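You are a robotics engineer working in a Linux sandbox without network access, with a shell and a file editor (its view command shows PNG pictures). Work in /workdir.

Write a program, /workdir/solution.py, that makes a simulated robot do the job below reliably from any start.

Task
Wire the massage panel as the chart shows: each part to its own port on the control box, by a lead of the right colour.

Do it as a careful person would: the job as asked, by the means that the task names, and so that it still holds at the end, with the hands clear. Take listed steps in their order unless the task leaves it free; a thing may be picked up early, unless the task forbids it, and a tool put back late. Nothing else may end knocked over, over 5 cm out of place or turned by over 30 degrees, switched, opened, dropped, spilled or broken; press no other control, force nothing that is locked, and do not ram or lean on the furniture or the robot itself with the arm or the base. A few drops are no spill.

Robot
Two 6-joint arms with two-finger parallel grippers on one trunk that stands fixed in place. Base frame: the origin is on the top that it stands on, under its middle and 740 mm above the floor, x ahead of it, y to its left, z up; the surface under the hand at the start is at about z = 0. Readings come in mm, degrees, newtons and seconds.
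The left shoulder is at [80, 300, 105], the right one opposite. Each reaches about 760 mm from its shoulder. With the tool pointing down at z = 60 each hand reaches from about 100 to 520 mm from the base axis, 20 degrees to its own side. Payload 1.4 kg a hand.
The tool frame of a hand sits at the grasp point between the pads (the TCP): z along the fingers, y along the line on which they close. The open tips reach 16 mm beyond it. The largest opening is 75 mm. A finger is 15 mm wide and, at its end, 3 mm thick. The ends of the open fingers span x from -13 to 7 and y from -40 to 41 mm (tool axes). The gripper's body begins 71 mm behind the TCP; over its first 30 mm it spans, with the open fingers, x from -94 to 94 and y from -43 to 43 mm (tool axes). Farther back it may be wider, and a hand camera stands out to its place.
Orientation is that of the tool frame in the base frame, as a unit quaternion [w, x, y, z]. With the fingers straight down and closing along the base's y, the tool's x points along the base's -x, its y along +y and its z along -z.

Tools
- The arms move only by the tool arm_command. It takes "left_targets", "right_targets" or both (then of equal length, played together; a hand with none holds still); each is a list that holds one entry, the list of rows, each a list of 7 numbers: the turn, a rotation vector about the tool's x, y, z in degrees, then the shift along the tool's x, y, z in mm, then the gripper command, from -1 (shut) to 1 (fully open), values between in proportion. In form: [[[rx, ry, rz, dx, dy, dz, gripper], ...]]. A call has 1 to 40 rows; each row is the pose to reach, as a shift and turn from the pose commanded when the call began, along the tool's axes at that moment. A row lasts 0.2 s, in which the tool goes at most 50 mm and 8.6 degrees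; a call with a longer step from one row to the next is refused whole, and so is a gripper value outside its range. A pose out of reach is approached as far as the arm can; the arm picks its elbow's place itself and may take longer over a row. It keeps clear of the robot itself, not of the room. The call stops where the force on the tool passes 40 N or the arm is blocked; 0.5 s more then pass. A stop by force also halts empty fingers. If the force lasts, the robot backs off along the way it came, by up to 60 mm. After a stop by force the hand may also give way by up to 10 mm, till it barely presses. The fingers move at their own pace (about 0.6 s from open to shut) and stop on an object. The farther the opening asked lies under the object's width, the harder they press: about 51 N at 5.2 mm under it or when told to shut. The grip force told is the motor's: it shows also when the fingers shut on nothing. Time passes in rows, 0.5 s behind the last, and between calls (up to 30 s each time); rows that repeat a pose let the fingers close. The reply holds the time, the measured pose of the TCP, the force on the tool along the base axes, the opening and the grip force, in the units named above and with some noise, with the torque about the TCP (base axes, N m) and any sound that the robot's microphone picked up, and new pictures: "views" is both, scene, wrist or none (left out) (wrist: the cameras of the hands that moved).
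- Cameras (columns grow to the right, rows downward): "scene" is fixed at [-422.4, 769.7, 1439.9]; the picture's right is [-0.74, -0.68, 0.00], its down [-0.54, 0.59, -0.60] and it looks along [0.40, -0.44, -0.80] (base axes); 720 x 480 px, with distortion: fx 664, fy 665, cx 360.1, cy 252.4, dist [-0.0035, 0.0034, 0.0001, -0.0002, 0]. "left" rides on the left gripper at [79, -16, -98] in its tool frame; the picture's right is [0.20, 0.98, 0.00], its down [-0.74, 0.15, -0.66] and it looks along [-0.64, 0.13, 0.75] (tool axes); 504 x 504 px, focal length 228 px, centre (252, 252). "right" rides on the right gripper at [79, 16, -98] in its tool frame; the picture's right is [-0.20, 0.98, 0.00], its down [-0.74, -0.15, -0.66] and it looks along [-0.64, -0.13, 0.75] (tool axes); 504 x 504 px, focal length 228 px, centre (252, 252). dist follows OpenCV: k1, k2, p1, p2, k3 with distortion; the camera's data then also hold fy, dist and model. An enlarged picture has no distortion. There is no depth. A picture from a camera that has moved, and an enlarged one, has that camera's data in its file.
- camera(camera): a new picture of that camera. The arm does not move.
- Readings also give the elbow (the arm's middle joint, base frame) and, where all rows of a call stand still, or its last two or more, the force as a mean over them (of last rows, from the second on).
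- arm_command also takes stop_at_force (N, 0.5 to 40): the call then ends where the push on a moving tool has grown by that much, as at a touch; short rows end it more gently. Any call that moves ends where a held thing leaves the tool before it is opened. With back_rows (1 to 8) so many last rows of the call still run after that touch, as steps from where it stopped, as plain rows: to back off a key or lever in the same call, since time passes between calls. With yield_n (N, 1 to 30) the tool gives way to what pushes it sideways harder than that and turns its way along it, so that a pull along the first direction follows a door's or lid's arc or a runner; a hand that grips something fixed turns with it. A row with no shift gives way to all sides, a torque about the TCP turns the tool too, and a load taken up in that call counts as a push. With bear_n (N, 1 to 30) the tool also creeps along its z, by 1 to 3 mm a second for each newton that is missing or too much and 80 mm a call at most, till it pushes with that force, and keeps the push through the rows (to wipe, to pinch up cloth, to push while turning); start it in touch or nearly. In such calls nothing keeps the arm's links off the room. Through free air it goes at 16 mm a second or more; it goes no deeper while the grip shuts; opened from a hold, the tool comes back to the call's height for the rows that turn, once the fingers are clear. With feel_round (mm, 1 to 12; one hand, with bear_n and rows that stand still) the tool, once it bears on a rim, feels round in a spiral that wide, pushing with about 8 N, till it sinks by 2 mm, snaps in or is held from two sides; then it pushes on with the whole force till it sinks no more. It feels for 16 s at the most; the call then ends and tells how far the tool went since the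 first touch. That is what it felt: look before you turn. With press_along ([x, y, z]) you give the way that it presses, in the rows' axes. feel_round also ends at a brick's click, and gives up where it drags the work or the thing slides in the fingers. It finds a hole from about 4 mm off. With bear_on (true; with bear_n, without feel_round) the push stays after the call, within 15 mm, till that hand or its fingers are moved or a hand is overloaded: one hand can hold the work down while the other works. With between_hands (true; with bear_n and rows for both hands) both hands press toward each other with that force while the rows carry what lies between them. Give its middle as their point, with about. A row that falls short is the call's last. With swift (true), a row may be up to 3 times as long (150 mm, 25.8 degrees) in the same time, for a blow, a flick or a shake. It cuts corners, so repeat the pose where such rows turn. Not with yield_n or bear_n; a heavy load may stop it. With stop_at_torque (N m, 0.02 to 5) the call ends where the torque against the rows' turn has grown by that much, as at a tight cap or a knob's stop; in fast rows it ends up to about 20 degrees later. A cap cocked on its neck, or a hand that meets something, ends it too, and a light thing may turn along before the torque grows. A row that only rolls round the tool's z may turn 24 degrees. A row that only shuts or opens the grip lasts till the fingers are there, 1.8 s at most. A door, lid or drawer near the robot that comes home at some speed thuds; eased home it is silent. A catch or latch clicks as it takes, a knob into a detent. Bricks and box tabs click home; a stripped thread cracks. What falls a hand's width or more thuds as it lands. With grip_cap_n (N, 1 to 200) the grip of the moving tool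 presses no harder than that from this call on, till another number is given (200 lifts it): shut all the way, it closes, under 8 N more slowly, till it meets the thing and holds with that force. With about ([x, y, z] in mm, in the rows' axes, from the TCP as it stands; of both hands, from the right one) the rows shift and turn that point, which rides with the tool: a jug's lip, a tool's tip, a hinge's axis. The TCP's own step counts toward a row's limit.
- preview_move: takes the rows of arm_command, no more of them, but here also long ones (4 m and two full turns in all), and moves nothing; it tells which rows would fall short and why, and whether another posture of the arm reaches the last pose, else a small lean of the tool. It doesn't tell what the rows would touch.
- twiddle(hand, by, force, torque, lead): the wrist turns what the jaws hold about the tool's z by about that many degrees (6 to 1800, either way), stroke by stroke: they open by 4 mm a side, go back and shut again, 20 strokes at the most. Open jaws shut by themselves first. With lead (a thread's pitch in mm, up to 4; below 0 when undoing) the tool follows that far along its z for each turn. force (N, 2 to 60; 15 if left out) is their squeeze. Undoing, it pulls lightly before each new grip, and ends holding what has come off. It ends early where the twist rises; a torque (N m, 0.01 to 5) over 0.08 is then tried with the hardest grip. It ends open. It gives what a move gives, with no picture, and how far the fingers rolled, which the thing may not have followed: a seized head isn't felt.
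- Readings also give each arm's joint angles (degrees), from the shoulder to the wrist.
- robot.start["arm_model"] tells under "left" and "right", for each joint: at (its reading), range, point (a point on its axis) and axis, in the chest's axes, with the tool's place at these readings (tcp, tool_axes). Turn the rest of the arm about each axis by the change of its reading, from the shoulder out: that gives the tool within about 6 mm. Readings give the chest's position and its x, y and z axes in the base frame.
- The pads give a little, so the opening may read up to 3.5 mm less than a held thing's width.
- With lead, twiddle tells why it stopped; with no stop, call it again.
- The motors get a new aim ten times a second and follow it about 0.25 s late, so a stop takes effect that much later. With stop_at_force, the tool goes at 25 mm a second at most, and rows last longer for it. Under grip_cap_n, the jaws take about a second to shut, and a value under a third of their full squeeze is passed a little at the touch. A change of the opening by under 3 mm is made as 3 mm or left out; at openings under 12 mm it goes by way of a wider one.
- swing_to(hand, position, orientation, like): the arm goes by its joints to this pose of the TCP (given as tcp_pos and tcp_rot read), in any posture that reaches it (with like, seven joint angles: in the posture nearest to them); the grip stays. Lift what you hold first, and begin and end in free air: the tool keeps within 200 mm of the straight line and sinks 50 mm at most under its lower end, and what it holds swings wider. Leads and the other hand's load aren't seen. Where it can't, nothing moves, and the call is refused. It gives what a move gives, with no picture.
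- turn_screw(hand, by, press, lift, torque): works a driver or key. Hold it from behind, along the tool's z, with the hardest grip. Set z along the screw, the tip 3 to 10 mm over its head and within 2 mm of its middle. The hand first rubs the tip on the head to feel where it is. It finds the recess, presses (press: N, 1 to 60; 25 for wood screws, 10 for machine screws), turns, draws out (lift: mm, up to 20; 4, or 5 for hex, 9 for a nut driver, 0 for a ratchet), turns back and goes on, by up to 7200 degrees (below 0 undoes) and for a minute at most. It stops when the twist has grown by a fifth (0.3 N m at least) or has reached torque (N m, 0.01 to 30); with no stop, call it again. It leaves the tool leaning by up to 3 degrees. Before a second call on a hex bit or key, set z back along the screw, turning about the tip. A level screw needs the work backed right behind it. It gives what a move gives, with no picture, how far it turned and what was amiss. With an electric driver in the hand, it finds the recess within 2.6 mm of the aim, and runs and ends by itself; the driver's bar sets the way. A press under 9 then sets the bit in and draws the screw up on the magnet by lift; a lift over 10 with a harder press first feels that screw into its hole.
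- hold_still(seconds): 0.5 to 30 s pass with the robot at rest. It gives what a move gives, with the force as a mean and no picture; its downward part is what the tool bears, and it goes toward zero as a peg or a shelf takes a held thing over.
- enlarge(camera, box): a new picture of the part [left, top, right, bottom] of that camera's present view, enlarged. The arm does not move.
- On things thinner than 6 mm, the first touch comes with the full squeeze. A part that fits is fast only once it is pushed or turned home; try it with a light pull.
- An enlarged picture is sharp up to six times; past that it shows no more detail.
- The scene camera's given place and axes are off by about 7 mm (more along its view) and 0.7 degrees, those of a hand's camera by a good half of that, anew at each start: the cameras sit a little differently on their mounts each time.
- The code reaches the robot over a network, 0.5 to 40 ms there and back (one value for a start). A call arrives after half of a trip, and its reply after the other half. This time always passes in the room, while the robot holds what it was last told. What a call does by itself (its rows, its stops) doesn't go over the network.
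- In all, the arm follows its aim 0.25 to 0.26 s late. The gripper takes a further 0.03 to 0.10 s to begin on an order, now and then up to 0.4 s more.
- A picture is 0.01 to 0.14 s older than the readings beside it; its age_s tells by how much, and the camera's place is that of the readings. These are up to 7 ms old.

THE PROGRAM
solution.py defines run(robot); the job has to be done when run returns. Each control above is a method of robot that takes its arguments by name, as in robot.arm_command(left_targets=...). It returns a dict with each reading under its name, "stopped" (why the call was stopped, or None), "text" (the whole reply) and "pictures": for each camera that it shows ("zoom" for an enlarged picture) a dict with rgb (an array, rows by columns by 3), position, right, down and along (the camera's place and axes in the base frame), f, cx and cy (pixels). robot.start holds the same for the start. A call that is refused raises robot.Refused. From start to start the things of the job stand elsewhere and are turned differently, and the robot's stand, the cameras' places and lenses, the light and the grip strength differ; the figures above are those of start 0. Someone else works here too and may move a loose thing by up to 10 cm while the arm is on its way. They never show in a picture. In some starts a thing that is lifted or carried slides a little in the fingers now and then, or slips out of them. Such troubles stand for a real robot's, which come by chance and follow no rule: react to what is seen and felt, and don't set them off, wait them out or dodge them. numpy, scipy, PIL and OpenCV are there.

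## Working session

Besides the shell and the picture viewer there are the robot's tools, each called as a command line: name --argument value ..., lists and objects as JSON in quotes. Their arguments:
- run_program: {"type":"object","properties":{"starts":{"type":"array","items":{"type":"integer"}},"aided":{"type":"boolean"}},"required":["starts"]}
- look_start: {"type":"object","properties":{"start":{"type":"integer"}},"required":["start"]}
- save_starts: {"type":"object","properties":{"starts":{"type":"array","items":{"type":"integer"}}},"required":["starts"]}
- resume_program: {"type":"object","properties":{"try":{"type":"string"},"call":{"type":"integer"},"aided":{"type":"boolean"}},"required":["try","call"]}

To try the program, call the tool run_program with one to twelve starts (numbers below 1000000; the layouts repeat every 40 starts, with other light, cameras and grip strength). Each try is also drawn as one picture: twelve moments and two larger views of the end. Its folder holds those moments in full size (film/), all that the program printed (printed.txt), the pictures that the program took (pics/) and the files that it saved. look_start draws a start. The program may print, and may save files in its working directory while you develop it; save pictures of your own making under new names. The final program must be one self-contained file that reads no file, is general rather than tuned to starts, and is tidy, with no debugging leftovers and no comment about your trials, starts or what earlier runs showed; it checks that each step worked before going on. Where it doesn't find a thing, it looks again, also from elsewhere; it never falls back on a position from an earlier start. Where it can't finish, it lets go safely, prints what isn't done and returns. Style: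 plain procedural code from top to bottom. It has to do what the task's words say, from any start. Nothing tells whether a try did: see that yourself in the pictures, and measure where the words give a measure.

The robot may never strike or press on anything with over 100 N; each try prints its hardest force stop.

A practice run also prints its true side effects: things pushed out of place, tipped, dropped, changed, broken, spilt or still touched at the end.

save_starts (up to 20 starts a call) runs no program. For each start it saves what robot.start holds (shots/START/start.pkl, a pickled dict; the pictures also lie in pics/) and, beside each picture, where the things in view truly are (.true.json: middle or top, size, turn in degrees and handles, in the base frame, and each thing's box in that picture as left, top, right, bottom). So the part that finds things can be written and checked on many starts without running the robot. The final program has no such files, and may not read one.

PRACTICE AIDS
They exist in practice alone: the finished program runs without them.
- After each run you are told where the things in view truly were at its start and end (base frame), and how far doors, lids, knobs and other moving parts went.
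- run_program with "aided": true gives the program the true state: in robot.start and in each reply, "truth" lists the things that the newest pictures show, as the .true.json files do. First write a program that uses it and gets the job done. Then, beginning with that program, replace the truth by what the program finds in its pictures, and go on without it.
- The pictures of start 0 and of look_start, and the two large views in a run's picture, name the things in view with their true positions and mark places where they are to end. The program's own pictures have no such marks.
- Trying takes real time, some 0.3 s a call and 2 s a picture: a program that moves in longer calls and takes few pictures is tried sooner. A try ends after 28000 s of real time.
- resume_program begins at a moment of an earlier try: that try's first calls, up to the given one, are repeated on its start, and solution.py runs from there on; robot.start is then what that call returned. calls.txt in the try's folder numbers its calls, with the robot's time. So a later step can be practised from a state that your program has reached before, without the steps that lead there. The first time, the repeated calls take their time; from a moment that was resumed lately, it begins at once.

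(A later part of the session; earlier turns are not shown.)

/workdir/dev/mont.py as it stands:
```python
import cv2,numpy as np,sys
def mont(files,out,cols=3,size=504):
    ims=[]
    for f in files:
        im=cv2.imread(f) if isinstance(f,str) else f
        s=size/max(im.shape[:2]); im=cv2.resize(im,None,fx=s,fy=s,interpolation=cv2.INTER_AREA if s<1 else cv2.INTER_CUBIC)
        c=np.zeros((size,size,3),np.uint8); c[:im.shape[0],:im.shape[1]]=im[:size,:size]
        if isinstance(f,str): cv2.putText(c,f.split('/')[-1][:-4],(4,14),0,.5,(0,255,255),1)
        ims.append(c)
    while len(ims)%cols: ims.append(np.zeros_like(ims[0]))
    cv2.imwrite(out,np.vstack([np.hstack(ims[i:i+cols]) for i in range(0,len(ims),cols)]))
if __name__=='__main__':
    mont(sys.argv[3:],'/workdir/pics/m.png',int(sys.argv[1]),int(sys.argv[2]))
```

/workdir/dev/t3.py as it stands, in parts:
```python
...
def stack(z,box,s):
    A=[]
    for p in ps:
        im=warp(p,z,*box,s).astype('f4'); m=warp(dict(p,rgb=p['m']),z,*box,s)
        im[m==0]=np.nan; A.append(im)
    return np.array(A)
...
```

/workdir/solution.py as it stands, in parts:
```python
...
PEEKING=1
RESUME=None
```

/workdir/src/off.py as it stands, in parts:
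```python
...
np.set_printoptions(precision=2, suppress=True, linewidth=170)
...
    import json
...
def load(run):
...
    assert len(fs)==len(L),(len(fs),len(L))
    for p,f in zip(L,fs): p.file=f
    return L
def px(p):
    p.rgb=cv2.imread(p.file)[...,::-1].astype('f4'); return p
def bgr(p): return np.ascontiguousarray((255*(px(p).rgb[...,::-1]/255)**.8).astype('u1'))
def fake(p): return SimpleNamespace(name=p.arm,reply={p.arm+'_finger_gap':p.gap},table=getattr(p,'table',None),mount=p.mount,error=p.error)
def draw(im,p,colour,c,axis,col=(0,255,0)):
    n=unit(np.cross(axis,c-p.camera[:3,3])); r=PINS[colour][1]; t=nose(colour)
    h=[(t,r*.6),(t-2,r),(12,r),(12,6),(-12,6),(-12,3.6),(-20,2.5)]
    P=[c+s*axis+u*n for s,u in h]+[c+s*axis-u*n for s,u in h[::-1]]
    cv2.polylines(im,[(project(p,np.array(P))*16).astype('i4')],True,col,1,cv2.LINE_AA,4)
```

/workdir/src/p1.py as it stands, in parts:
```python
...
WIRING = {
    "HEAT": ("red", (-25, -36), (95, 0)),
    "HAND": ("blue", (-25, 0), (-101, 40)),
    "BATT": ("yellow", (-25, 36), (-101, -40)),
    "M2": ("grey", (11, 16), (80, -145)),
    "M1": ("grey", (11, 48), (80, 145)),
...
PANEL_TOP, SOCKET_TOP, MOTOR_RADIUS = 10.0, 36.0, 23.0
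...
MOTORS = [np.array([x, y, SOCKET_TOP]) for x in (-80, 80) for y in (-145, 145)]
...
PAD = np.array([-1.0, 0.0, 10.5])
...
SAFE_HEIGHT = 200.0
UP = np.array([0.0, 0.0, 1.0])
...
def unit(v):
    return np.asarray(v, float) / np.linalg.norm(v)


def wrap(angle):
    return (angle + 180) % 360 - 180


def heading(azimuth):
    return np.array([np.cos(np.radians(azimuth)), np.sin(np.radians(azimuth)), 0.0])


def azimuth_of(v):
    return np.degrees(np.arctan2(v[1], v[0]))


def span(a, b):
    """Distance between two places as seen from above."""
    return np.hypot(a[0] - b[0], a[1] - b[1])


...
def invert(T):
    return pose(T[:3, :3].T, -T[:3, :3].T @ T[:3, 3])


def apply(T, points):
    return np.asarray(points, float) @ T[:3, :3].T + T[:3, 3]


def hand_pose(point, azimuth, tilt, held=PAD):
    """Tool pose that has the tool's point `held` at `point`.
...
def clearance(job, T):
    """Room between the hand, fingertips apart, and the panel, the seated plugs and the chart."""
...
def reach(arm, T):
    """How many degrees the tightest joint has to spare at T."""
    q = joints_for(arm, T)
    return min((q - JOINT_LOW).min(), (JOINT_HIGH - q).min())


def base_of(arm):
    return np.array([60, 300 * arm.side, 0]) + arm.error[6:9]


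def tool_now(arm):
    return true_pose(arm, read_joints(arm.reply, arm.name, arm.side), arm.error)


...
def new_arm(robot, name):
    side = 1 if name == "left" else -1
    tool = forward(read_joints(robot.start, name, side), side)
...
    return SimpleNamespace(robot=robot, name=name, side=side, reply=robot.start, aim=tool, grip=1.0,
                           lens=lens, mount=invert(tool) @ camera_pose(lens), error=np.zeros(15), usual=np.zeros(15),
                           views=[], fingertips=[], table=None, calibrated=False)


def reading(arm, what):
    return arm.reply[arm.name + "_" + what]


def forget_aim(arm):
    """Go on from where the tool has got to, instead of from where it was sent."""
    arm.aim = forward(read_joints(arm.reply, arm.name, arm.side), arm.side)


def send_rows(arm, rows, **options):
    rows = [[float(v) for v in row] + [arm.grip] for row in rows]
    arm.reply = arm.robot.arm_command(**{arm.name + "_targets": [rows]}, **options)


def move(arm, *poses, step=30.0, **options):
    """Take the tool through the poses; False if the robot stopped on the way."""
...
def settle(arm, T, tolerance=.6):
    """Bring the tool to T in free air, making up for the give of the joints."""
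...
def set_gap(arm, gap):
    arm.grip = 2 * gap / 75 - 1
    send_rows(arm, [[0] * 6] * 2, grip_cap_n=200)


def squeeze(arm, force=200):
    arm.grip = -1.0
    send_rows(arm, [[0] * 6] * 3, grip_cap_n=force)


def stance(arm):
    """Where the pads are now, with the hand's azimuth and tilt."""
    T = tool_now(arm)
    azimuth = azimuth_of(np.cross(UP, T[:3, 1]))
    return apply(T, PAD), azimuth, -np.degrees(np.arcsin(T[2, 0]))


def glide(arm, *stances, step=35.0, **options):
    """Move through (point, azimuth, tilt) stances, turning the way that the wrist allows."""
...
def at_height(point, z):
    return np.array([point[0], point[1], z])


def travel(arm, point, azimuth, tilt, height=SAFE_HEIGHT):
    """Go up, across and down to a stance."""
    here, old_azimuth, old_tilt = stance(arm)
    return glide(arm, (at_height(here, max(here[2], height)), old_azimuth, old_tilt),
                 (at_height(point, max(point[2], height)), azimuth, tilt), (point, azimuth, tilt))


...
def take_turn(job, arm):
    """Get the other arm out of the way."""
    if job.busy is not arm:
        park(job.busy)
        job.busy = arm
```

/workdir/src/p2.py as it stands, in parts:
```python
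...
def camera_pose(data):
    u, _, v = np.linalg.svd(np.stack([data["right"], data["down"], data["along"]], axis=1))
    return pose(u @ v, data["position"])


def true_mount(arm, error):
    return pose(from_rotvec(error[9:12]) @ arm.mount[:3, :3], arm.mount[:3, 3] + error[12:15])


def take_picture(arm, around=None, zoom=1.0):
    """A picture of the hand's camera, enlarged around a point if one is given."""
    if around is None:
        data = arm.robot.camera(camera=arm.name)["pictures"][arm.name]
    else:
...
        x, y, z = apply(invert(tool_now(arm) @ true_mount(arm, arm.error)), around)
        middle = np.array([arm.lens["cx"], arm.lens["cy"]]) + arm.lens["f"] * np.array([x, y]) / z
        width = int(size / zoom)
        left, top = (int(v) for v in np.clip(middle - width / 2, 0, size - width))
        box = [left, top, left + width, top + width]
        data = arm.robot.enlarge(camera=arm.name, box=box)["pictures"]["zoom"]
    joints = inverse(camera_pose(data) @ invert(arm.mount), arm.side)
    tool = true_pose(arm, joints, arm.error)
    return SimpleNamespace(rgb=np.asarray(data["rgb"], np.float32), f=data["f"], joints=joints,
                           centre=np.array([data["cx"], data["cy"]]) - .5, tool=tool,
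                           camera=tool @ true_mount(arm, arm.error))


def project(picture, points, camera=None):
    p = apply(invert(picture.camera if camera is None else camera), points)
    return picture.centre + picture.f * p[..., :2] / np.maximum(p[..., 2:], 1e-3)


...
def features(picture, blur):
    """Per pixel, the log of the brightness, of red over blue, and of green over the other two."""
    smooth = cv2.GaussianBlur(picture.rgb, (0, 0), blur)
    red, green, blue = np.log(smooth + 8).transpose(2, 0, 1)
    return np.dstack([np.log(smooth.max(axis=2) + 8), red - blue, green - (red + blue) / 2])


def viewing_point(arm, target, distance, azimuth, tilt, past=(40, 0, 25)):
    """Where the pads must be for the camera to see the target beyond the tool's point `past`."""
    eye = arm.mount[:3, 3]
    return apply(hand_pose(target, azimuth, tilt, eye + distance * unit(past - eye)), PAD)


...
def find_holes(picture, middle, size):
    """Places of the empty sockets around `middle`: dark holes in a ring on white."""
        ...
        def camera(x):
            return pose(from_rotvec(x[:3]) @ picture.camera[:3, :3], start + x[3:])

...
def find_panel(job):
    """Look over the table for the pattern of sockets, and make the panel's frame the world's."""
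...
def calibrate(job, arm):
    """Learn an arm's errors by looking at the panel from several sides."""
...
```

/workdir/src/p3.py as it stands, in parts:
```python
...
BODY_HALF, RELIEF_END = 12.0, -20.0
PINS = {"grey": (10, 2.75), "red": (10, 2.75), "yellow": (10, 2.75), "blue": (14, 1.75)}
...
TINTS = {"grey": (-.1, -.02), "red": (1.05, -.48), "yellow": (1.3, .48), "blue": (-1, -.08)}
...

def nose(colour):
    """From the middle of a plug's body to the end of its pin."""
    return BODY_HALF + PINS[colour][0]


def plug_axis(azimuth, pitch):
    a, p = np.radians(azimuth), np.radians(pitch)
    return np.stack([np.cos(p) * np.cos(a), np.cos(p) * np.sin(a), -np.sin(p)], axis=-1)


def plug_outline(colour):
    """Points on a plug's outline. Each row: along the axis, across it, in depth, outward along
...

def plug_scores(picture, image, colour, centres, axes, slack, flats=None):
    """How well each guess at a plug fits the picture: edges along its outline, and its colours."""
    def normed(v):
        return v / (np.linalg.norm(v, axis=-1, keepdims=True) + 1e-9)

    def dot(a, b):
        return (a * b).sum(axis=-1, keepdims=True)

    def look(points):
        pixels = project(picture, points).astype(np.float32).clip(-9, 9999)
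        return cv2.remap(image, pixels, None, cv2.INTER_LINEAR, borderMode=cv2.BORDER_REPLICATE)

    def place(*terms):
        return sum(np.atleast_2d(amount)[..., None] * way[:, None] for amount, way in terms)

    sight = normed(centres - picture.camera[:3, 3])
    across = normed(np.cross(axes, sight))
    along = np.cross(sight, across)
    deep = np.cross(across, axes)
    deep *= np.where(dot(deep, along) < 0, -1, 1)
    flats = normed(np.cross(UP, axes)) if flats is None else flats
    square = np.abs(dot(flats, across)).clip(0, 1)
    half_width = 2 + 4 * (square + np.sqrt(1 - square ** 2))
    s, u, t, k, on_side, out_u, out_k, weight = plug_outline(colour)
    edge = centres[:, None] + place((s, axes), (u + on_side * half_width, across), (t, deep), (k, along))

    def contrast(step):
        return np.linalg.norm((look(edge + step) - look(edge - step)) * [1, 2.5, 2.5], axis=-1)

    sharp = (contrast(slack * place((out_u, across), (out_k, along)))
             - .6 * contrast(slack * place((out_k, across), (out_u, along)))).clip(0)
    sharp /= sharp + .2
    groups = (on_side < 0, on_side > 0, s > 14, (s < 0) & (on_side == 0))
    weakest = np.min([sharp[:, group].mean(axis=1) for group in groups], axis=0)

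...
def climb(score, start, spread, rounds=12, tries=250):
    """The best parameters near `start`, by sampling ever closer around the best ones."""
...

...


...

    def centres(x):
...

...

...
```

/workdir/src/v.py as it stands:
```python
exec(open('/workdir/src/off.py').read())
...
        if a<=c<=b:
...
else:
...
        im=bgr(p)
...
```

```bash
cd /workdir/src; python3 - <<'E'
s=open('p1.py').read()
s=s.replace('''    camera = camera_pose(robot.start["pictures"][name])
    return SimpleNamespace(robot=robot, name=name, side=side, reply=robot.start, aim=tool, grip=1.0,
                           mount=invert(tool) @ camera, error''','''    lens = robot.start["pictures"][name]
    return SimpleNamespace(robot=robot, name=name, side=side, reply=robot.start, aim=tool, grip=1.0,
                           lens=lens, mount=invert(tool) @ camera_pose(lens), error''')
open('p1.py','w').write(s)
s=open('p2.py').read()
s=s.replace('''        whole = arm.robot.start["pictures"][arm.name]
        size = whole["rgb"].shape[0]''','''        size = arm.lens["rgb"].shape[0]''').replace('whole["','arm.lens["')
open('p2.py','w').write(s)
s=open('p3.py').read()
s=s.replace('GOOD_FIT = .62','GOOD_FIT = .55')
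s+='''def held_axis(angle):
    """A held plug's axis in tool axes; `angle` runs from the fingers toward the camera."""
    a = np.radians(angle)
    return np.stack([np.sin(a), 0 * a, np.cos(a)], axis=-1)


def see_held_plug(arm, colour, angle):
    """Measure how the plug sits in the fingers, in tool axes, starting from a likely angle."""
    tool = tool_now(arm)
    picture = take_picture(arm, apply(tool, PAD + 10 * held_axis(angle)), 4)
    eye = true_mount(arm, arm.error)[:3, 3]
    sight = unit((PAD - eye) * [1, 0, 1])
    sideways = np.cross([0, 1, 0], sight)
    turned = picture.tool[:3, :3].T

    def centres(x):
        return PAD + x[:, :1] * sideways + x[:, 1:2] * sight + x[:, 2:3] * [0, 1, 0]

    def score(x, image, slack):
        axes = held_axis(x[:, 3])
        off_pads = np.cross(axes, centres(x) - [-1, 0, 12])[:, 1]
        fit = plug_scores(picture, image, colour, apply(picture.tool, centres(x)), axes @ turned,
                          slack, turned[1:2])
        return fit - .01 * (off_pads / 3) ** 2 - .01 * (x[:, 2] / .6) ** 2

    per_mm = picture.f / np.linalg.norm(PAD - eye)
    ahead = 5 * held_axis(angle) + 2 * UP
    x = [ahead @ sideways, ahead @ sight, 0, angle]
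    for slack, spread in ((1.2, [4, 3, .6, 14]), (.5, [.7, 2, .3, 5])):
        image = features(picture, .7 * slack * per_mm) - arm.table
        x, fit = climb(lambda x: score(x, image, slack), x, spread)
    centre, axis = centres(x[None])[0], held_axis(x[3])
    return SimpleNamespace(colour=colour, centre=centre, angle=x[3], tip=centre + nose(colour) * axis,
                           ahead=(centre - PAD) @ axis, fit=fit, picture=picture)


'''
open('p3.py','w').write(s)
E
cat > p4.py <<'E'
# ---------------------------------------------------------------- planning

def spare(job, arm, point, azimuth, tilt, room=8):
    """True if the arm can stand there, and a little higher, with room around the hand."""
    T = hand_pose(point, azimuth, tilt)
    higher = hand_pose(point + 18 * UP, azimuth, tilt)
    return min(reach(arm, T), reach(arm, higher)) > 2 and clearance(job, T) > room


def grip_point(plug):
    return plug.centre - 5 * plug_axis(plug.azimuth, plug.pitch)


def plan_pick(job, arm, plug, azimuth):
    """The tilt at which the arm can take the plug with its camera toward `azimuth`, or None."""
    liked = -15 + .7 * max(plug.pitch, 0)
    for tilt in sorted(range(-25, 30, 5), key=lambda tilt: abs(tilt - liked)):
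        if spare(job, arm, grip_point(plug) + 2 * UP, azimuth, tilt):
            return tilt
    return None


def plan_insertion(job, arm, socket, liked):
    """(cost, azimuth, tilt) for plugging in, the camera as nearly toward `liked` as it can be."""
    options = sorted((abs(swing) + 3 * (tilt - 17), liked + swing, tilt)
                     for swing in range(-170, 180, 10) for tilt in range(17, 42, 4))
    return next((o for o in options if spare(job, arm, socket + 16 * UP, o[1], o[2], 15)), None)


def plan_wall(job, arm, walls, tilt):
    """The first of the (point, azimuth) walls at which the arm can stand a plug upright."""
    for point, azimuth in walls:
        inward = heading(azimuth)
        if (spare(job, arm, point + 6 * inward + 12 * UP, azimuth, tilt)
                and spare(job, arm, point - 28 * inward + 10 * UP, azimuth, max(tilt, 30))):
            return point, azimuth
    return None


def box_walls(side):
    return [(np.array([-7, 66 * side, SOCKET_TOP]), -90 * side + swing)
            for swing in (0, 10, -10, 20, -20, 28, -28)]


def motor_walls(port, socket, azimuth):
    """Places on the motors' sides within the lead's reach, the handiest first."""
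    walls = [(motor - MOTOR_RADIUS * heading(a), a) for motor in MOTORS for a in range(0, 360, 15)]
    return sorted((wall for wall in walls if span(wall[0], port) < 190),
                  key=lambda wall: span(wall[0], socket) + .5 * abs(wrap(wall[1] - azimuth))
                  + .5 * abs(wrap(wall[1] - azimuth_of(wall[0] - port))))


def plan_second_end(job, plug, port, socket):
    """How to bring the free end of a lead that is in `port` to the part's socket."""
    plans = []
    for arm in job.arms:
        pick = plan_pick(job, arm, plug, plug.azimuth)
        fitting = pick is not None and plan_insertion(job, arm, socket, azimuth_of(socket - port))
        wall = fitting and plan_wall(job, arm, motor_walls(port, socket, plug.azimuth), fitting[2])
        if wall:
            plans.append(SimpleNamespace(arm=arm, pick=pick, wall=wall, azimuth=fitting[1], tilt=fitting[2],
                                         cost=.5 * fitting[0] + 2 * max(pick, 0)))
    return min(plans, key=lambda plan: plan.cost, default=None)


def ways_to_start(job, port, socket):
    """For each arm and each side that the free end may be laid to: how to plug into the port."""
    ways = []
    for side in (-1, 1):
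        spot = at_height(port + [0, 200 * side, 0], 15)
        then = plan_second_end(job, SimpleNamespace(centre=spot, azimuth=90 * side, pitch=15), port, socket)
        for arm in job.arms:
            fitting = then and plan_insertion(job, arm, port, -90 * side)
            wall = fitting and plan_wall(job, arm, box_walls(side), fitting[2])
            if wall:
                ways.append(SimpleNamespace(arm=arm, side=side, spot=spot, wall=wall, azimuth=fitting[1],
                                            tilt=fitting[2], cost=fitting[0] + then.cost + .5 * span(spot, socket)))
    return sorted(ways, key=lambda way: way.cost)


# ---------------------------------------------------------------- looking for plugs

def look_for(job, colour, place, pitch=0, radius=150, azimuth=None):
    """Look at a place from the nearest arm, and list the plugs of that colour lying there."""
    arm = min(job.arms, key=lambda arm: span(base_of(arm), place))
    take_turn(job, arm)
    if azimuth is None:
        azimuth = azimuth_of(base_of(arm) - place)
    if abs(reading(arm, "finger_gap") - 28) > 4:
        set_gap(arm, 28)
    for tilt in range(-20, 45, 5):
        point = viewing_point(arm, place, 280, azimuth, tilt)
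        if reach(arm, hand_pose(point, azimuth, tilt)) > 2:
            break
    travel(arm, point, azimuth, tilt)
    return find_plugs(arm, take_picture(arm, place, 1.4), colour, place, radius, pitch)


# ---------------------------------------------------------------- handling a plug

def holding(arm):
    return 8.5 < reading(arm, "finger_gap") < 14


def pick(job, arm, plug, colour, tilt):
    """Look at the plug from close by, take it by its body and lift it."""
    take_turn(job, arm)
    set_gap(arm, 28)
    for glance in range(3):
        above = grip_point(plug) - 10 * heading(plug.azimuth) + 40 * UP
        (glide if glance else travel)(arm, *([(above, plug.azimuth, tilt)] if glance else (above, plug.azimuth, tilt)))
        seen = find_plugs(arm, take_picture(arm, plug.centre, 2.5), colour, plug.centre, 45, plug.pitch)
        seen = [p for p in seen if span(p.centre, plug.centre) < 25]
        if not seen:
            return None
        before, plug = plug, min(seen, key=lambda p: span(p.centre, plug.centre))
        if span(before.centre, plug.centre) < 10 and abs(wrap(before.azimuth - plug.azimuth)) < 15:
            break
    point = grip_point(plug)
    note('pick',plug,tilt)
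    glide(arm, (point + 22 * UP, plug.azimuth, tilt))
    settle(arm, hand_pose(point + 7 * UP, plug.azimuth, tilt), 1)
    move(arm, hand_pose(point - 2.5 * UP, plug.azimuth, tilt), step=5)
    point[2] = stance(arm)[0][2] + 1.2
    note('  probe',stance(arm)[0]-grip_point(plug),reading(arm,'wrist_force'))
    move(arm, hand_pose(point, plug.azimuth, tilt))
    squeeze(arm)
    note('  gap',reading(arm,'finger_gap'),reading(arm,'finger_force'))
    gripped = holding(arm)
    if not gripped:
        set_gap(arm, 28)
    glide(arm, (point + 45 * UP - 10 * heading(plug.azimuth), plug.azimuth, tilt), step=15)
    return see_held_plug(arm, colour, 90 - plug.pitch + tilt) if gripped and holding(arm) else None


def wall_approach(held, wall, tilt):
    """The stance in which the held plug's pin points at the wall from just in front of it."""
    point, azimuth = wall
    tilt = np.clip(held.angle - 42, tilt, max(tilt, 32))
    tip = point - 7 * heading(azimuth) - 8 * UP
    return apply(hand_pose(tip, azimuth, tilt, held.tip), PAD), azimuth, tilt


def stand_upright(arm, held, wall, tilt):
    """Push the pin against a wall under a light grip, till the plug has swung upright."""
    point, azimuth = wall
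    inward = heading(azimuth)
    start, _, first_tilt = wall_approach(held, wall, tilt)
    glide(arm, (start + 25 * UP, azimuth, first_tilt), (start, azimuth, first_tilt), step=15)
    squeeze(arm, 6)
    note('  light',reading(arm,'finger_gap'),reading(arm,'finger_force'))
    hinge = held.centre - held.ahead * held_axis(held.angle)
    goal = point - 5 * inward + (held.ahead + nose(held.colour) - 7 - PINS[held.colour][0]) * UP
    lead = 6.0
    for _ in range(4):
        move(arm, hand_pose(goal + lead * inward, azimuth, tilt, hinge), step=4)
        short = (goal - apply(tool_now(arm), hinge)) @ inward
        note('  push',lead,apply(tool_now(arm), hinge)-goal,reading(arm,'wrist_force'))
        if short < 1 or lead > 17:
            break
        lead = min(lead + short + 1, 18)
    squeeze(arm)
    move(arm, hand_pose(goal - 10 * inward, azimuth, tilt, hinge),
         hand_pose(goal - 10 * inward + 35 * UP, azimuth, tilt, hinge), step=10)
    return see_held_plug(arm, held.colour, tilt) if holding(arm) else None


def insert(arm, held, socket, azimuth):
    """Bring the pin over the socket, feel it in and push it home."""
    travel(arm, apply(hand_pose(socket + 9 * UP, azimuth, held.angle, held.tip), PAD), azimuth, held.angle, 108)
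    for attempt in range(3):
        settle(arm, hand_pose(socket + 9 * UP, azimuth, held.angle, held.tip), 1.5)
        held = see_held_plug(arm, held.colour, held.angle)
        holes = [h for h in find_holes(held.picture, socket, (50, 50)) if span(h, socket) < 12]
        hole = holes[0] if holes else socket
        note('  hole',len(holes),hole-socket)
        settle(arm, hand_pose(hole + 2.5 * UP, azimuth, held.angle, held.tip))
        t0=apply(tool_now(arm),held.tip)-hole
        send_rows(arm, [[0] * 6] * 2, bear_n=28, feel_round=3, press_along=held_axis(held.angle).tolist())
        forget_aim(arm)
        note('  feel',t0,apply(tool_now(arm),held.tip)-hole,reading(arm,'wrist_force'),[l for l in arm.reply['text'].split('\n') if not l.startswith(('left','right','chest'))])
        if "snap" in arm.reply["text"]:
            return True
        take_picture(arm,socket,4)
    return False


def let_go(arm):
    """Open the fingers and draw them straight up along the lead."""
    set_gap(arm, 23)
    point, azimuth, tilt = stance(arm)
    glide(arm, (point + 40 * UP, azimuth, tilt), step=12)
    glide(arm, (at_height(point, SAFE_HEIGHT), azimuth, tilt), step=20)


# ---------------------------------------------------------------- the job

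HOMES = {"red": [(-170, 290)], "blue": [(-170, -290)], "yellow": [(-190, 140), (-190, -140)],
         "grey": [(-170, 290), (-170, -290)]}


def first_end(job, colour, port, socket):
    ways = ways_to_start(job, port, socket)
    note('ways',[(w.arm.name,w.side,w.azimuth,w.tilt,int(w.cost)) for w in ways])
    for way in ways:
        for home in sorted(HOMES[colour], key=lambda home: span(home, base_of(way.arm))):
            if span(home, base_of(way.arm)) > 480:
                continue
            plugs = look_for(job, colour, at_height(home, 6))
            for plug in sorted(plugs, key=lambda plug: abs(plug.centre[1])):
                tilt = plan_pick(job, way.arm, plug, plug.azimuth)
                if tilt is None:
                    continue
                arm = way.arm
                held = pick(job, arm, plug, colour, tilt)
                if not held:
                    return None
                point, azimuth, tilt = wall_approach(held, way.wall, way.tilt)
                here = stance(arm)
                outside = point + [0, 40 * way.side, 0]
                glide(arm, (at_height(here[0], 290), here[1], 20), (at_height(outside, 290), azimuth, 20), step=25)
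                peek(arm,outside)
                glide(arm, (at_height(outside, 150), azimuth, tilt), (point + 40 * UP, azimuth, tilt), step=20)
                peek(arm,outside)
                held = see_held_plug(arm, colour, held.angle) if holding(arm) else None
                held = held and stand_upright(arm, held, way.wall, way.tilt)
                if held and insert(arm, held, port, way.azimuth):
                    job.seated.append(port)
                    peek(arm,outside)
                    let_go(arm)
                    peek(arm,outside)
                    return way.spot
                return None


def second_end(job, colour, port, socket, spot):
    plugs = look_for(job, colour, spot, 15, 110, azimuth_of(spot - port))
    note('free',plugs)
    if not plugs:
        return False
    plug = min(plugs, key=lambda plug: span(plug.centre, spot))
    plan = plan_second_end(job, plug, port, socket)
    if not plan:
        return False
    arm = plan.arm
    note('plan',arm.name,plan.pick,plan.wall,plan.azimuth,plan.tilt)
    held = pick(job, arm, plug, colour, plan.pick)
    if not held:
        return False
    point, azimuth, tilt = wall_approach(held, plan.wall, plan.tilt)
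    travel(arm, point + 30 * UP, azimuth, tilt, 85)
    held = stand_upright(arm, held, plan.wall, plan.tilt)
    if held and insert(arm, held, socket, plan.azimuth):
        job.seated.append(socket)
        let_go(arm)
        peek(arm,socket)
        return True
    return False


def wire(job):
    for name, (colour, port, socket) in WIRING.items():
        port, socket = at_height(port, SOCKET_TOP), at_height(socket, SOCKET_TOP)
        if not any(span(port, s) < 1 for s in job.seated):
            checkpoint(job,name)
            job.spot = first_end(job, colour, port, socket)
            if job.spot is None:
                return
        if not any(span(socket, s) < 1 for s in job.seated):
            checkpoint(job,name+' second')
            if not second_end(job, colour, port, socket, job.spot):
                return


def run(robot):
    arms = [new_arm(robot, name) for name in ("left", "right")]
    job = SimpleNamespace(arms=arms, busy=arms[1], seated=[])
    if not find_panel(job):
        print("Not done: the panel was not found.")
        return
    for arm in arms:
        calibrate(job, arm)
    job.arms = [arm for arm in arms if arm.calibrated]
    wire(job)
E
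cat > dbg.py <<'E'


# ---- development only
import pickle, sys, copy
np.set_printoptions(precision=1, suppress=True, linewidth=170, legacy='1.25')
LOG=[]; TRUTH=[None]; CALLS=[0]; ROBOT=[None]
class Spy:
    def __init__(s,r): s.r=r; s.start=r.start; s.Refused=r.Refused; ROBOT[0]=s
    def __getattr__(s,n):
        f=getattr(s.r,n)
        def g(**k):
            o=f(**k); CALLS[0]+=1
            if o.get('pictures'): TRUTH[0]=o.get('truth')
            if o.get('stopped'): note('STOP',o['stopped'])
            if 'heard' in o['text'] and 'feel_round' not in k: note([l for l in o['text'].split('\n') if 'heard' in l])
            return o
        return g
NOTES=open('notes.txt','w')
def fmt(a):
    if isinstance(a,SimpleNamespace): return '{'+' '.join(f'{k}={fmt(v)}' for k,v in vars(a).items() if k not in('picture','arm','colour','tip'))+'}'
    if isinstance(a,(list,tuple)): return '['+' '.join(fmt(v) for v in a)+']'
    if isinstance(a,np.ndarray): return '('+' '.join('%.1f'%v for v in a.ravel())+')'
    if isinstance(a,(float,np.floating)): return '%.2f'%a if abs(a)<1.5 else '%.1f'%a
    return str(a)
def note(*a): print(CALLS[0],*map(fmt,a),file=NOTES,flush=True)
_tp=take_picture
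def take_picture(arm,*a,**k):
    p=_tp(arm,*a,**k); q=SimpleNamespace(**{x:y for x,y in vars(p).items() if x!='rgb'})
    q.truth=[t for t in TRUTH[0] or [] if 'plug' in t['name']]; q.error=arm.error.copy(); q.arm=arm.name; q.mount=arm.mount; q.table=arm.table; q.call=CALLS[0]; q.gap=reading(arm,'finger_gap')
    q.tag=sys._getframe(1).f_code.co_name; q.by=sys._getframe(2).f_code.co_name; LOG.append(q); pickle.dump(LOG,open('log.pkl','wb'))
    return p
_sh=see_held_plug
def see_held_plug(arm,colour,angle):
    h=_sh(arm,colour,angle); LOG[-1].held=(colour,angle,h.centre,h.angle); LOG[-1].by=sys._getframe(1).f_code.co_name; pickle.dump(LOG,open('log.pkl','wb'))
    C=np.mean([a.error[6:9] for a in JOB[0].arms],0)*[1,1,0]; P=apply(h.picture.tool,h.centre)
    t=[t for t in LOG[-1].truth if np.linalg.norm(t['centre']+C-P)<25]
    note('  held',h,'tilt %.1f'%np.degrees(np.arccos(-(h.picture.tool[:3,:3]@held_axis(h.angle))[2])),[x.get('tilt') for x in t]); return h
_fp=find_plugs
def find_plugs(arm,picture,colour,middle,radius,pitch):
    o=_fp(arm,picture,colour,middle,radius,pitch); LOG[-1].found=(colour,middle,radius,pitch,o); pickle.dump(LOG,open('log.pkl','wb')); return o
JOB=[None]; PEEK=[]
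def peek(arm,P):
    if not PEEKING: return
    if not PEEK: PEEK.append(ROBOT[0].camera(camera='scene')['pictures']['scene'])
    s=PEEK[0]; d=np.array([0,P[1]*.6,110])-arm.error[6:9]-s['position']; z=d@s['along']; u=s['cx']+s['f']*(d@s['right'])/z; v=s['cy']+s['f']*(d@s['down'])/z; h=260*s['f']/z
    ROBOT[0].enlarge(camera='scene',box=[int(max(0,u-h*1.3)),int(max(0,v-h)),int(min(720,u+h*1.3)),int(min(480,v+h))]); SCENES.append(CALLS[0]); pickle.dump(SCENES,open('scenes.pkl','wb'))
SCENES=[]
def checkpoint(job,name):
    JOB[0]=job; note('=====',name)
    every=list({id(a):a for a in job.arms+[job.busy]}.values())
    for a in every: a.robot=None; a.reply={k:v for k,v in a.reply.items() if k not in('pictures','truth')}; a.lens=dict(a.lens)
    pickle.dump(job,open(f'job{CALLS[0]}.pkl','wb'))
    for a in every: a.robot=ROBOT[0]
_run=run
def run(robot):
    robot=Spy(robot)
    if not RESUME: return _run(robot)
    job=pickle.load(open(f'/workdir/runs/{RESUME[0]}/job{RESUME[1]}.pkl','rb')); CALLS[0]=RESUME[1]
    for a in job.arms+[job.busy]: a.robot=robot
    wire(job)
E
cat > mk <<'E'
#!/bin/bash
# mk [peek 0/1] [run call]
cd /workdir/src; cat p1.py p2.py p3.py p4.py dbg.py > ../solution.py
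echo "PEEKING=${1:-0}" >> ../solution.py
if [ -n "$2" ]; then echo "RESUME=('$2',$3)"; else echo "RESUME=None"; fi >> ../solution.py
python3 -m py_compile ../solution.py
E
chmod +x mk; ./mk 1
python3 - <<'E'
s=open('/workdir/src/off.py').read()
a=s.index('def load'); b=s.index('def px')
s=s[:a]+'''def files(run):
    import json
    fs=sorted((f for f in glob.glob(f'/workdir/runs/{run}/pics/*.png') if '/000_' not in f),key=lambda f:int(f.split('/')[-1].split('_')[0]))
    scene=[f for f in fs if 'scene' in f or cv2.imread(f).shape[:2]!=(504,504)]
    return [f for f in fs if f not in scene],[f for f in scene if 'zoom' in f]
def load(run):
    L=pickle.load(open(f'/workdir/runs/{run}/log.pkl','rb')); fs=files(run)[0][-len(L):]
    assert len(fs)==len(L),(len(fs),len(L))
    for p,f in zip(L,fs): p.file=f
    return L
'''+s[b:]
open('/workdir/src/off.py','w').write(s)
open('/workdir/src/v.py','w').write('''exec(open('/workdir/src/off.py').read())
# v.py RUN from to cols size [tags]  |  v.py RUN scene from to cols size
run=sys.argv[1]; ims=[]
if sys.argv[2]=='scene':
    a,b,cols,size=map(int,sys.argv[3:7]); S=pickle.load(open(f'/workdir/runs/{run}/scenes.pkl','rb'))
    for c,f in zip(S,files(run)[1][-len(S):]):
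        if a<=c<=b:
            im=cv2.imread(f); im=(255*(im/255.)**.8).astype('u1'); im=cv2.resize(im,(size,int(size*.77)),interpolation=cv2.INTER_AREA); cv2.putText(im,str(c),(4,18),0,.6,(0,255,255),2); ims.append(im)
else:
    a,b,cols,size=map(int,sys.argv[2:6])
    for p in load(run):
        if not a<=p.call<=b or (sys.argv[6:] and p.tag not in sys.argv[6:]): continue
        im=bgr(p)
        if hasattr(p,'held'): draw(im,p,p.held[0],apply(p.tool,p.held[2]),p.tool[:3,:3]@held_axis(p.held[3]))
        if hasattr(p,'found'):
            for q in p.found[4]: draw(im,p,p.found[0],q.centre,plug_axis(q.azimuth,q.pitch))
        im=cv2.resize(im,(size,size),interpolation=cv2.INTER_AREA); cv2.putText(im,f'{p.call} {p.by[:9]}',(4,16),0,.5,(0,255,255),1); ims.append(im)
while len(ims)%cols: ims.append(0*ims[0])
cv2.imwrite('/workdir/pics/m.png',np.vstack([np.hstack(ims[i:i+cols]) for i in range(0,len(ims),cols)]))
''')
E
```

```text
(no output)
```

run_program --starts '[14]' --aided true

```text
start 14: the program ran to its end; ended at 166 s after 97 calls; force stops 0; side effects: lead heater a is still touched; lead heater is still touched; picture: runs/019_start14/film.png
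truly, at the start (base frame, mm): grey lead middle [356.0, 253.0, 3.0]; grey plug middle [212.0, 253.0, 6.0], turned -90.0 degrees; grey plug middle [500.0, 253.0, 6.0], turned -90.0 degrees; grey lead middle [356.0, -187.0, 3.0]; grey plug middle [212.0, -187.0, 6.0], turned -90.0 degrees; grey plug middle [500.0, -187.0, 6.0], turned -90.0 degrees; grey lead middle [378.0, 373.0, 3.0]; grey plug middle [235.0, 387.0, 6.0], turned -95.0 degrees; grey plug middle [521.0, 359.0, 6.0], turned -95.0 degrees; grey lead middle [322.0, -277.0, 3.0]; grey plug middle [180.0, -254.0, 6.0], turned -99.0 degrees; grey plug middle [464.0, -301.0, 6.0], turned -99.0 degrees; red lead middle [356.0, 291.0, 3.0]; red plug middle [212.0, 291.0, 6.0], turned -90.0 degrees; red plug middle [500.0, 291.0, 6.0], turned -90.0 degrees; blue lead middle [356.0, -225.0, 3.0]
truly, at the end (base frame, mm): grey lead middle [356.0, 253.0, 3.0]; grey plug middle [212.0, 253.0, 6.0], turned -90.0 degrees; grey plug middle [500.0, 253.0, 6.0], turned -90.0 degrees; grey lead middle [356.0, -187.0, 3.0]; grey plug middle [212.0, -187.0, 6.0], turned -90.0 degrees; grey plug middle [500.0, -187.0, 6.0], turned -90.0 degrees; grey lead middle [378.0, 373.0, 3.0]; grey plug middle [235.0, 387.0, 6.0], turned -95.0 degrees; grey plug middle [521.0, 359.0, 6.0], turned -95.0 degrees; grey lead middle [322.0, -277.0, 3.0]; grey plug middle [180.0, -254.0, 6.0], turned -99.0 degrees; grey plug middle [464.0, -301.0, 6.0], turned -99.0 degrees; red lead middle [381.0, 100.0, 76.0]; red plug middle [359.0, 3.0, 56.0], turned -34.0 degrees; red plug middle [408.0, 221.0, 16.0], turned -7.0 degrees; blue lead middle [356.0, -225.0, 3.0]
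```

```bash
cd /workdir; cut -c1-260 runs/019_start14/notes.txt
```

```text
43 ===== HEAT
43 ways [[right 1 -90 17 141] [left 1 -120 17 171] [left -1 90 17 204] [right -1 120 17 234]]
50 pick {centre=(-175.1 258.9 7.1) azimuth=177.5 pitch=-7.2 fit=0.92} -15
53   probe (0.1 0.2 1.5) [6.1 -1.40 14.9]
55   gap 11.1 53.1
57   held {centre=(6.0 0.1 6.8) angle=116.0 ahead=7.9 fit=0.64} tilt 131.2 [90]
64   held {centre=(1.3 1.0 16.1) angle=79.5 ahead=3.3 fit=0.69} tilt 47.4 [44]
66   light 11.8 8.2
67   push 6.0 (-0.5 14.5 0.9) [2.5 4.3 1.20]
68   push 18 (-9.3 -5.1 1.8) [-0.70 3.6 2.6]
71   held {centre=(-3.2 -0.2 13.8) angle=11.8 ahead=2.8 fit=0.49} tilt 4.7 [5]
74   held {centre=(-0.2 0.1 14.7) angle=31.5 ahead=4.0 fit=0.46} tilt 19.6 [9]
74   hole 1 (-1.3 -0.8 0.0)
78   feel (-2.4 -1.4 0.4) (-0.4 -0.1 -2.2) [-1.40 -1.40 9.5] [t: 123.5 the left tool went since the first touch: [0.5, 0.3, 0.1]]
83   held {centre=(-0.6 0.7 14.6) angle=32.6 ahead=3.7 fit=0.56} tilt 6.4 [5]
83   hole 1 (0.4 1.3 0.0)
87   feel (-2.5 -0.6 -2.3) (-1.7 -0.6 -3.0) [0.50 -2.1 11.3] [t: 144.7 the left tool went since the first touch: [0.1, 0.2, -0.9]]
92   held {centre=(-0.8 0.8 14.2) angle=41.5 ahead=2.9 fit=0.56} tilt 10.5 [10]
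92   hole 1 (-0.5 0.1 0.0)
96   feel (-2.2 -2.0 -2.1) (-1.7 -1.4 -2.2) [-1.9 -1.8 9.7] [t: 166.0 the left tool went since the first touch: [0.3, 0.5, 0.1]]
```

```bash
cd /workdir; python3 src/v.py 019_start14 44 200 4 350; cp pics/m.png pics/m2.png; python3 src/v.py 019_start14 scene 0 200 2 560
```

```text
(no output)
```

View /workdir/pics/m2.png

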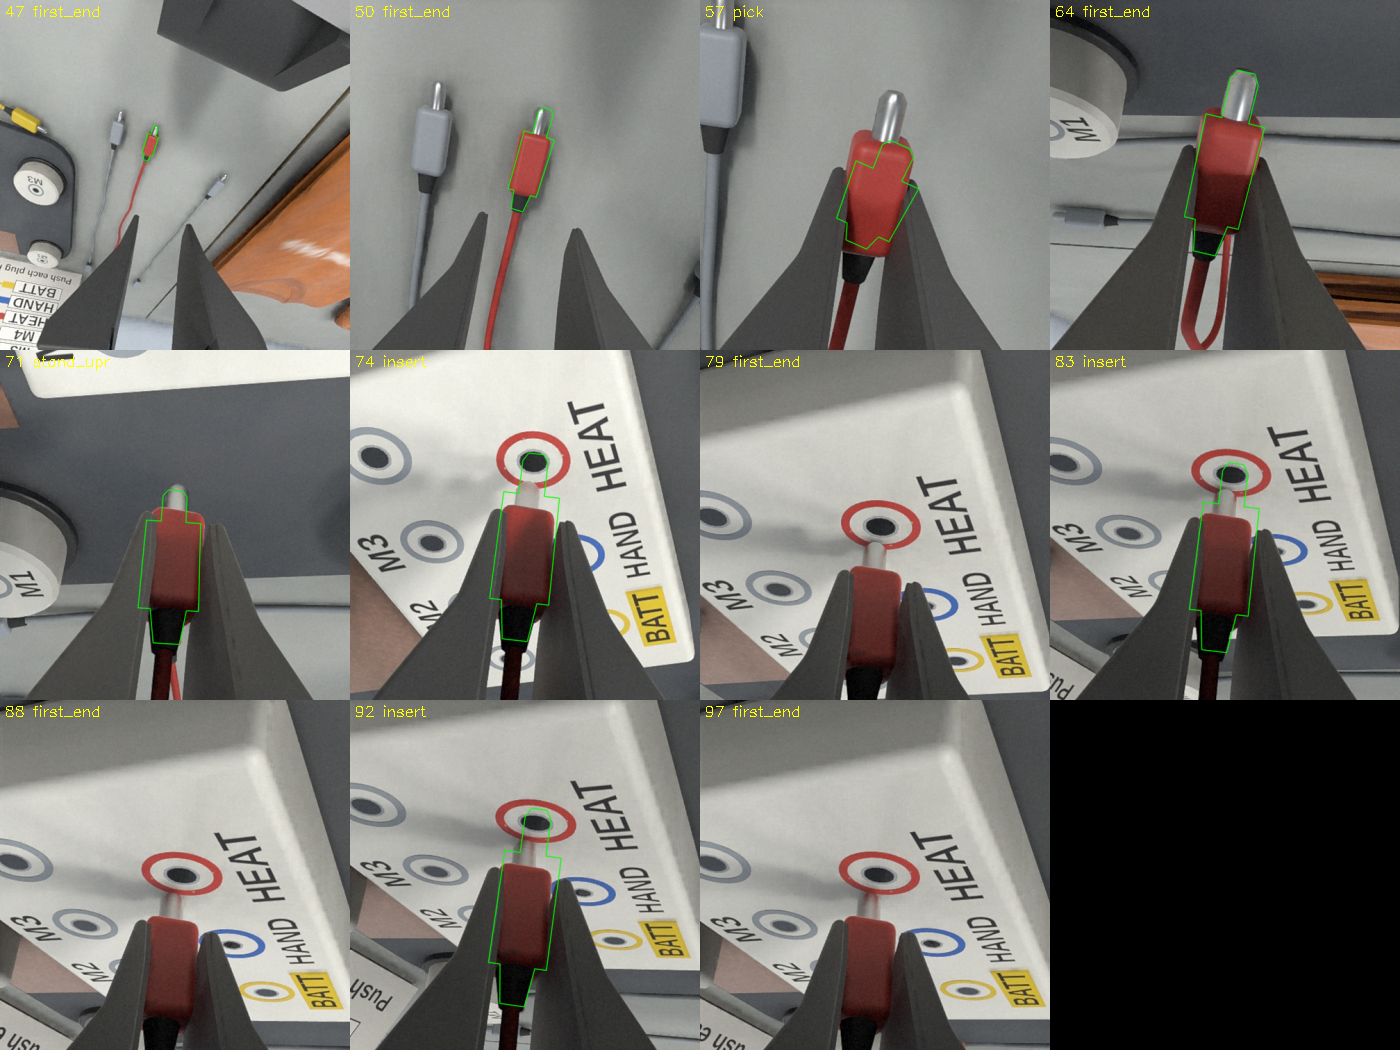

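View /workdir/pics/m.png

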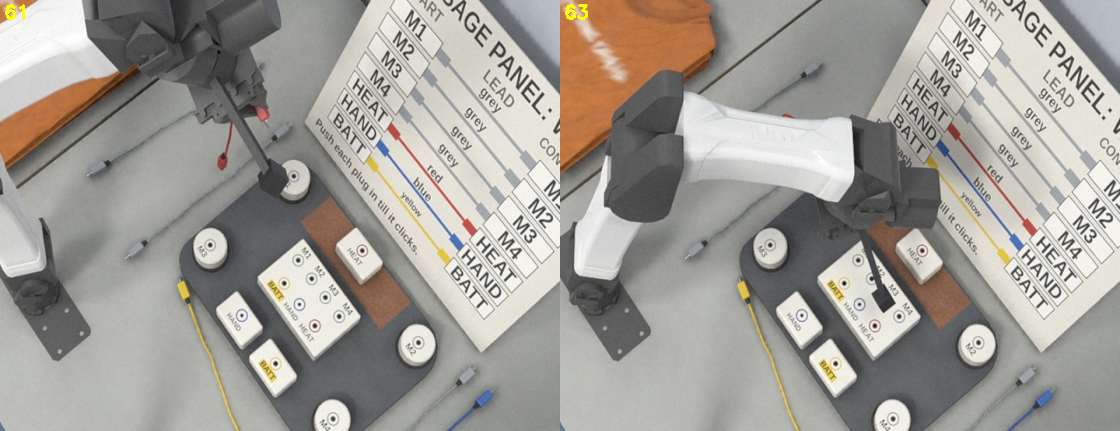

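```bash
cd /workdir/src; python3 - <<'E'
s=open('p3.py').read()
a=s.index('def see_held_plug')
s=s[:a]+'''def fit_held_plug(arm, picture, colour, angle, doubt, offset):
    """The held plug's middle and angle in tool axes, from the edges that cross its length.

    One camera can't tell how far the plug's axis passes from the pads' middle: `offset` is taken.
    """
    eye = true_mount(arm, arm.error)[:3, 3]
    image = features(picture, .3 * picture.f / np.linalg.norm(PAD - eye)) - arm.table
    ahead, angles = (a.ravel() for a in np.meshgrid(np.arange(-8, 17, .2), angle + doubt * np.linspace(-3, 3, 61)))
    axes, near = held_axis(angles), held_axis(angles + 90)
    centres = PAD + ahead[:, None] * axes + offset * near
    away = (((centres - eye) * axes).sum(axis=1) > 0)[:, None]
    onward = np.cross([0, 1, 0], unit(PAD - eye))

    def look(along, toward_eye, across, shift=0.0):
        points = centres + along * axes + toward_eye * near + shift * onward
        return sample(picture, image, apply(picture.tool, points[:, None] + np.outer(across, [0, 1, 0])))

    def step(along, toward_eye, across, shift=0.0):
        return (look(along, toward_eye, across, shift + .5) - look(along, toward_eye, across, shift - .5))

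    def edge(change):
        size = np.linalg.norm(change * [1, 2.5, 2.5], axis=-1)
        return (size / (size + .25)).mean(axis=1)

    def rise(change):
        return (change[..., 0] / (abs(change[..., 0]) + .25)).mean(axis=1)

    length, radius = PINS[colour]
    facing = np.where(away, 1, -1)
    body = np.concatenate([look(s, 6, [-2, 2]) for s in (-9, -5, 0, 5, 9)], axis=1)
    relief = np.concatenate([look(s, 3, [0]) for s in (-15.5, -17, -18.5)], axis=1)
    tint = np.array(TINTS[colour])
    off_colour = np.linalg.norm(body[..., 1:] - tint, axis=-1) / (.12 + .6 * np.linalg.norm(tint))
    fit = (.7 * edge(step(nose(colour), .6 * radius * facing, np.array([-.35, 0, .35]) * radius))
           + .5 * edge(step(10, 4 * facing, [-3.7, 3.7], 2))
           + .5 * edge(np.where(away[..., None], step(10, 4, [-2, 0, 2], 2), step(12, radius, [-1, 0, 1])))
           + rise(np.where(away[..., None], step(-12, 3.6, [-1, 0, 1]), step(-10, 4, [-1, 0, 1], -2)))
           - .6 * rise(step(RELIEF_END, np.where(away, 1.75, 2.5), [-.6, 0, .6]))
           + .5 * np.clip(np.median(body[..., 0], axis=1) - relief[..., 0].max(axis=1), -1, .7)
           - .5 * np.minimum(off_colour ** 2, 2).mean(axis=1))
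    best = np.argmax(fit - .04 * ((angles - angle) / doubt) ** 2)
    return SimpleNamespace(colour=colour, centre=centres[best], angle=angles[best], offset=offset,
                           tip=centres[best] + nose(colour) * axes[best], ahead=ahead[best],
                           fit=fit[best], picture=picture)


def see_held_plug(arm, colour, angle, doubt, offset=-1.5):
    """Measure how the plug sits in the fingers, given a likely angle and the doubt about it."""
    picture = take_picture(arm, apply(tool_now(arm), PAD + 12 * held_axis(angle)), 4)
    return fit_held_plug(arm, picture, colour, angle, doubt, offset)


'''
s=s.replace('''    def look(points):
        pixels = project(picture, points).astype(np.float32).clip(-9, 9999)
        return cv2.remap(image, pixels, None, cv2.INTER_LINEAR, borderMode=cv2.BORDER_REPLICATE)
''','''    def look(points):
        return sample(picture, image, points)
''')
s=s.replace('''def plug_scores(picture, image, colour, centres, axes, slack, flats=None):''','''def sample(picture, image, points):
    pixels = project(picture, points).astype(np.float32).clip(-9, 9999)
    return cv2.remap(image, pixels, None, cv2.INTER_LINEAR, borderMode=cv2.BORDER_REPLICATE)


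def plug_scores(picture, image, colour, centres, axes, slack):''')
s=s.replace('''    flats = normed(np.cross(UP, axes)) if flats is None else flats
    square = np.abs(dot(flats, across)).clip(0, 1)''','''    square = np.abs(dot(normed(np.cross(UP, axes)), across)).clip(0, 1)''')
s=s.replace('''    s, u, t, k, on_side, out_u, out_k, weight = plug_outline(colour)
''','''    s, u, t, k, on_side, out_u, out_k, weight = plug_outline(colour)
    from_behind = (dot(sight, axes) > 0) & (out_k < 0) & (abs(u) < 3)
    t = np.where(from_behind, np.where(s == RELIEF_END, 1.75, 3.4), t)
''')
open('p3.py','w').write(s)
E
cat > t.py <<'E'
exec(open('/workdir/src/off.py').read())
import time
ims=[]
for p in load('019_start14'):
    if p.call<57: continue
    im=bgr(p); a=75 if p.call<66 else 17
    t0=time.time(); h=fit_held_plug(fake(p),p,'red',a,8,-1.5)
    print(p.call,h.centre,h.tip,'%.1f %.1f %.2f'%(h.angle,h.ahead,h.fit),'tilt %.1f'%np.degrees(np.arccos(-(p.tool[:3,:3]@held_axis(h.angle))[2])),[t['tilt'] for t in p.truth if 'red' in t['name']][:1],time.time()-t0)
    draw(im,p,'red',apply(p.tool,h.centre),p.tool[:3,:3]@held_axis(h.angle)); ims.append(im[100:,100:400])
mont(ims[:5],'/workdir/pics/m.png',5,300)
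E
python3 t.py
```

```text
57 [ 3.69  0.   12.8 ] [25.39  0.   16.39] 80.6 5.0 2.65 tilt 95.7 [90] 0.05904197692871094
64 [ 3.69  0.   12.8 ] [25.39  0.   16.39] 80.6 5.0 2.65 tilt 48.5 [44] 0.057979583740234375
71 [-2.4   0.   11.07] [ 3.14  0.   32.36] 14.6 0.2 2.80 tilt 2.0 [5] 0.05736589431762695
74 [-2.45  0.   10.9 ] [ 3.4   0.   32.11] 15.4 0.0 2.75 tilt 3.5 [9] 0.057541847229003906
79 [-2.45  0.   10.9 ] [ 3.4   0.   32.11] 15.4 0.0 2.23 tilt 9.2 [3] 0.05795860290527344
83 [-2.45  0.   10.88] [ 3.09  0.   32.17] 14.6 0.0 2.65 tilt 11.7 [5] 0.05784749984741211
88 [-2.45  0.   10.9 ] [ 3.4   0.   32.11] 15.4 0.0 2.56 tilt 15.9 [10] 0.05786752700805664
92 [-2.45  0.   10.88] [ 3.09  0.   32.17] 14.6 0.0 2.99 tilt 16.6 [10] 0.058295249938964844
97 [-2.45  0.   10.9 ] [ 3.4   0.   32.11] 15.4 0.0 2.52 tilt 16.2 [10] 0.058142662048339844
```

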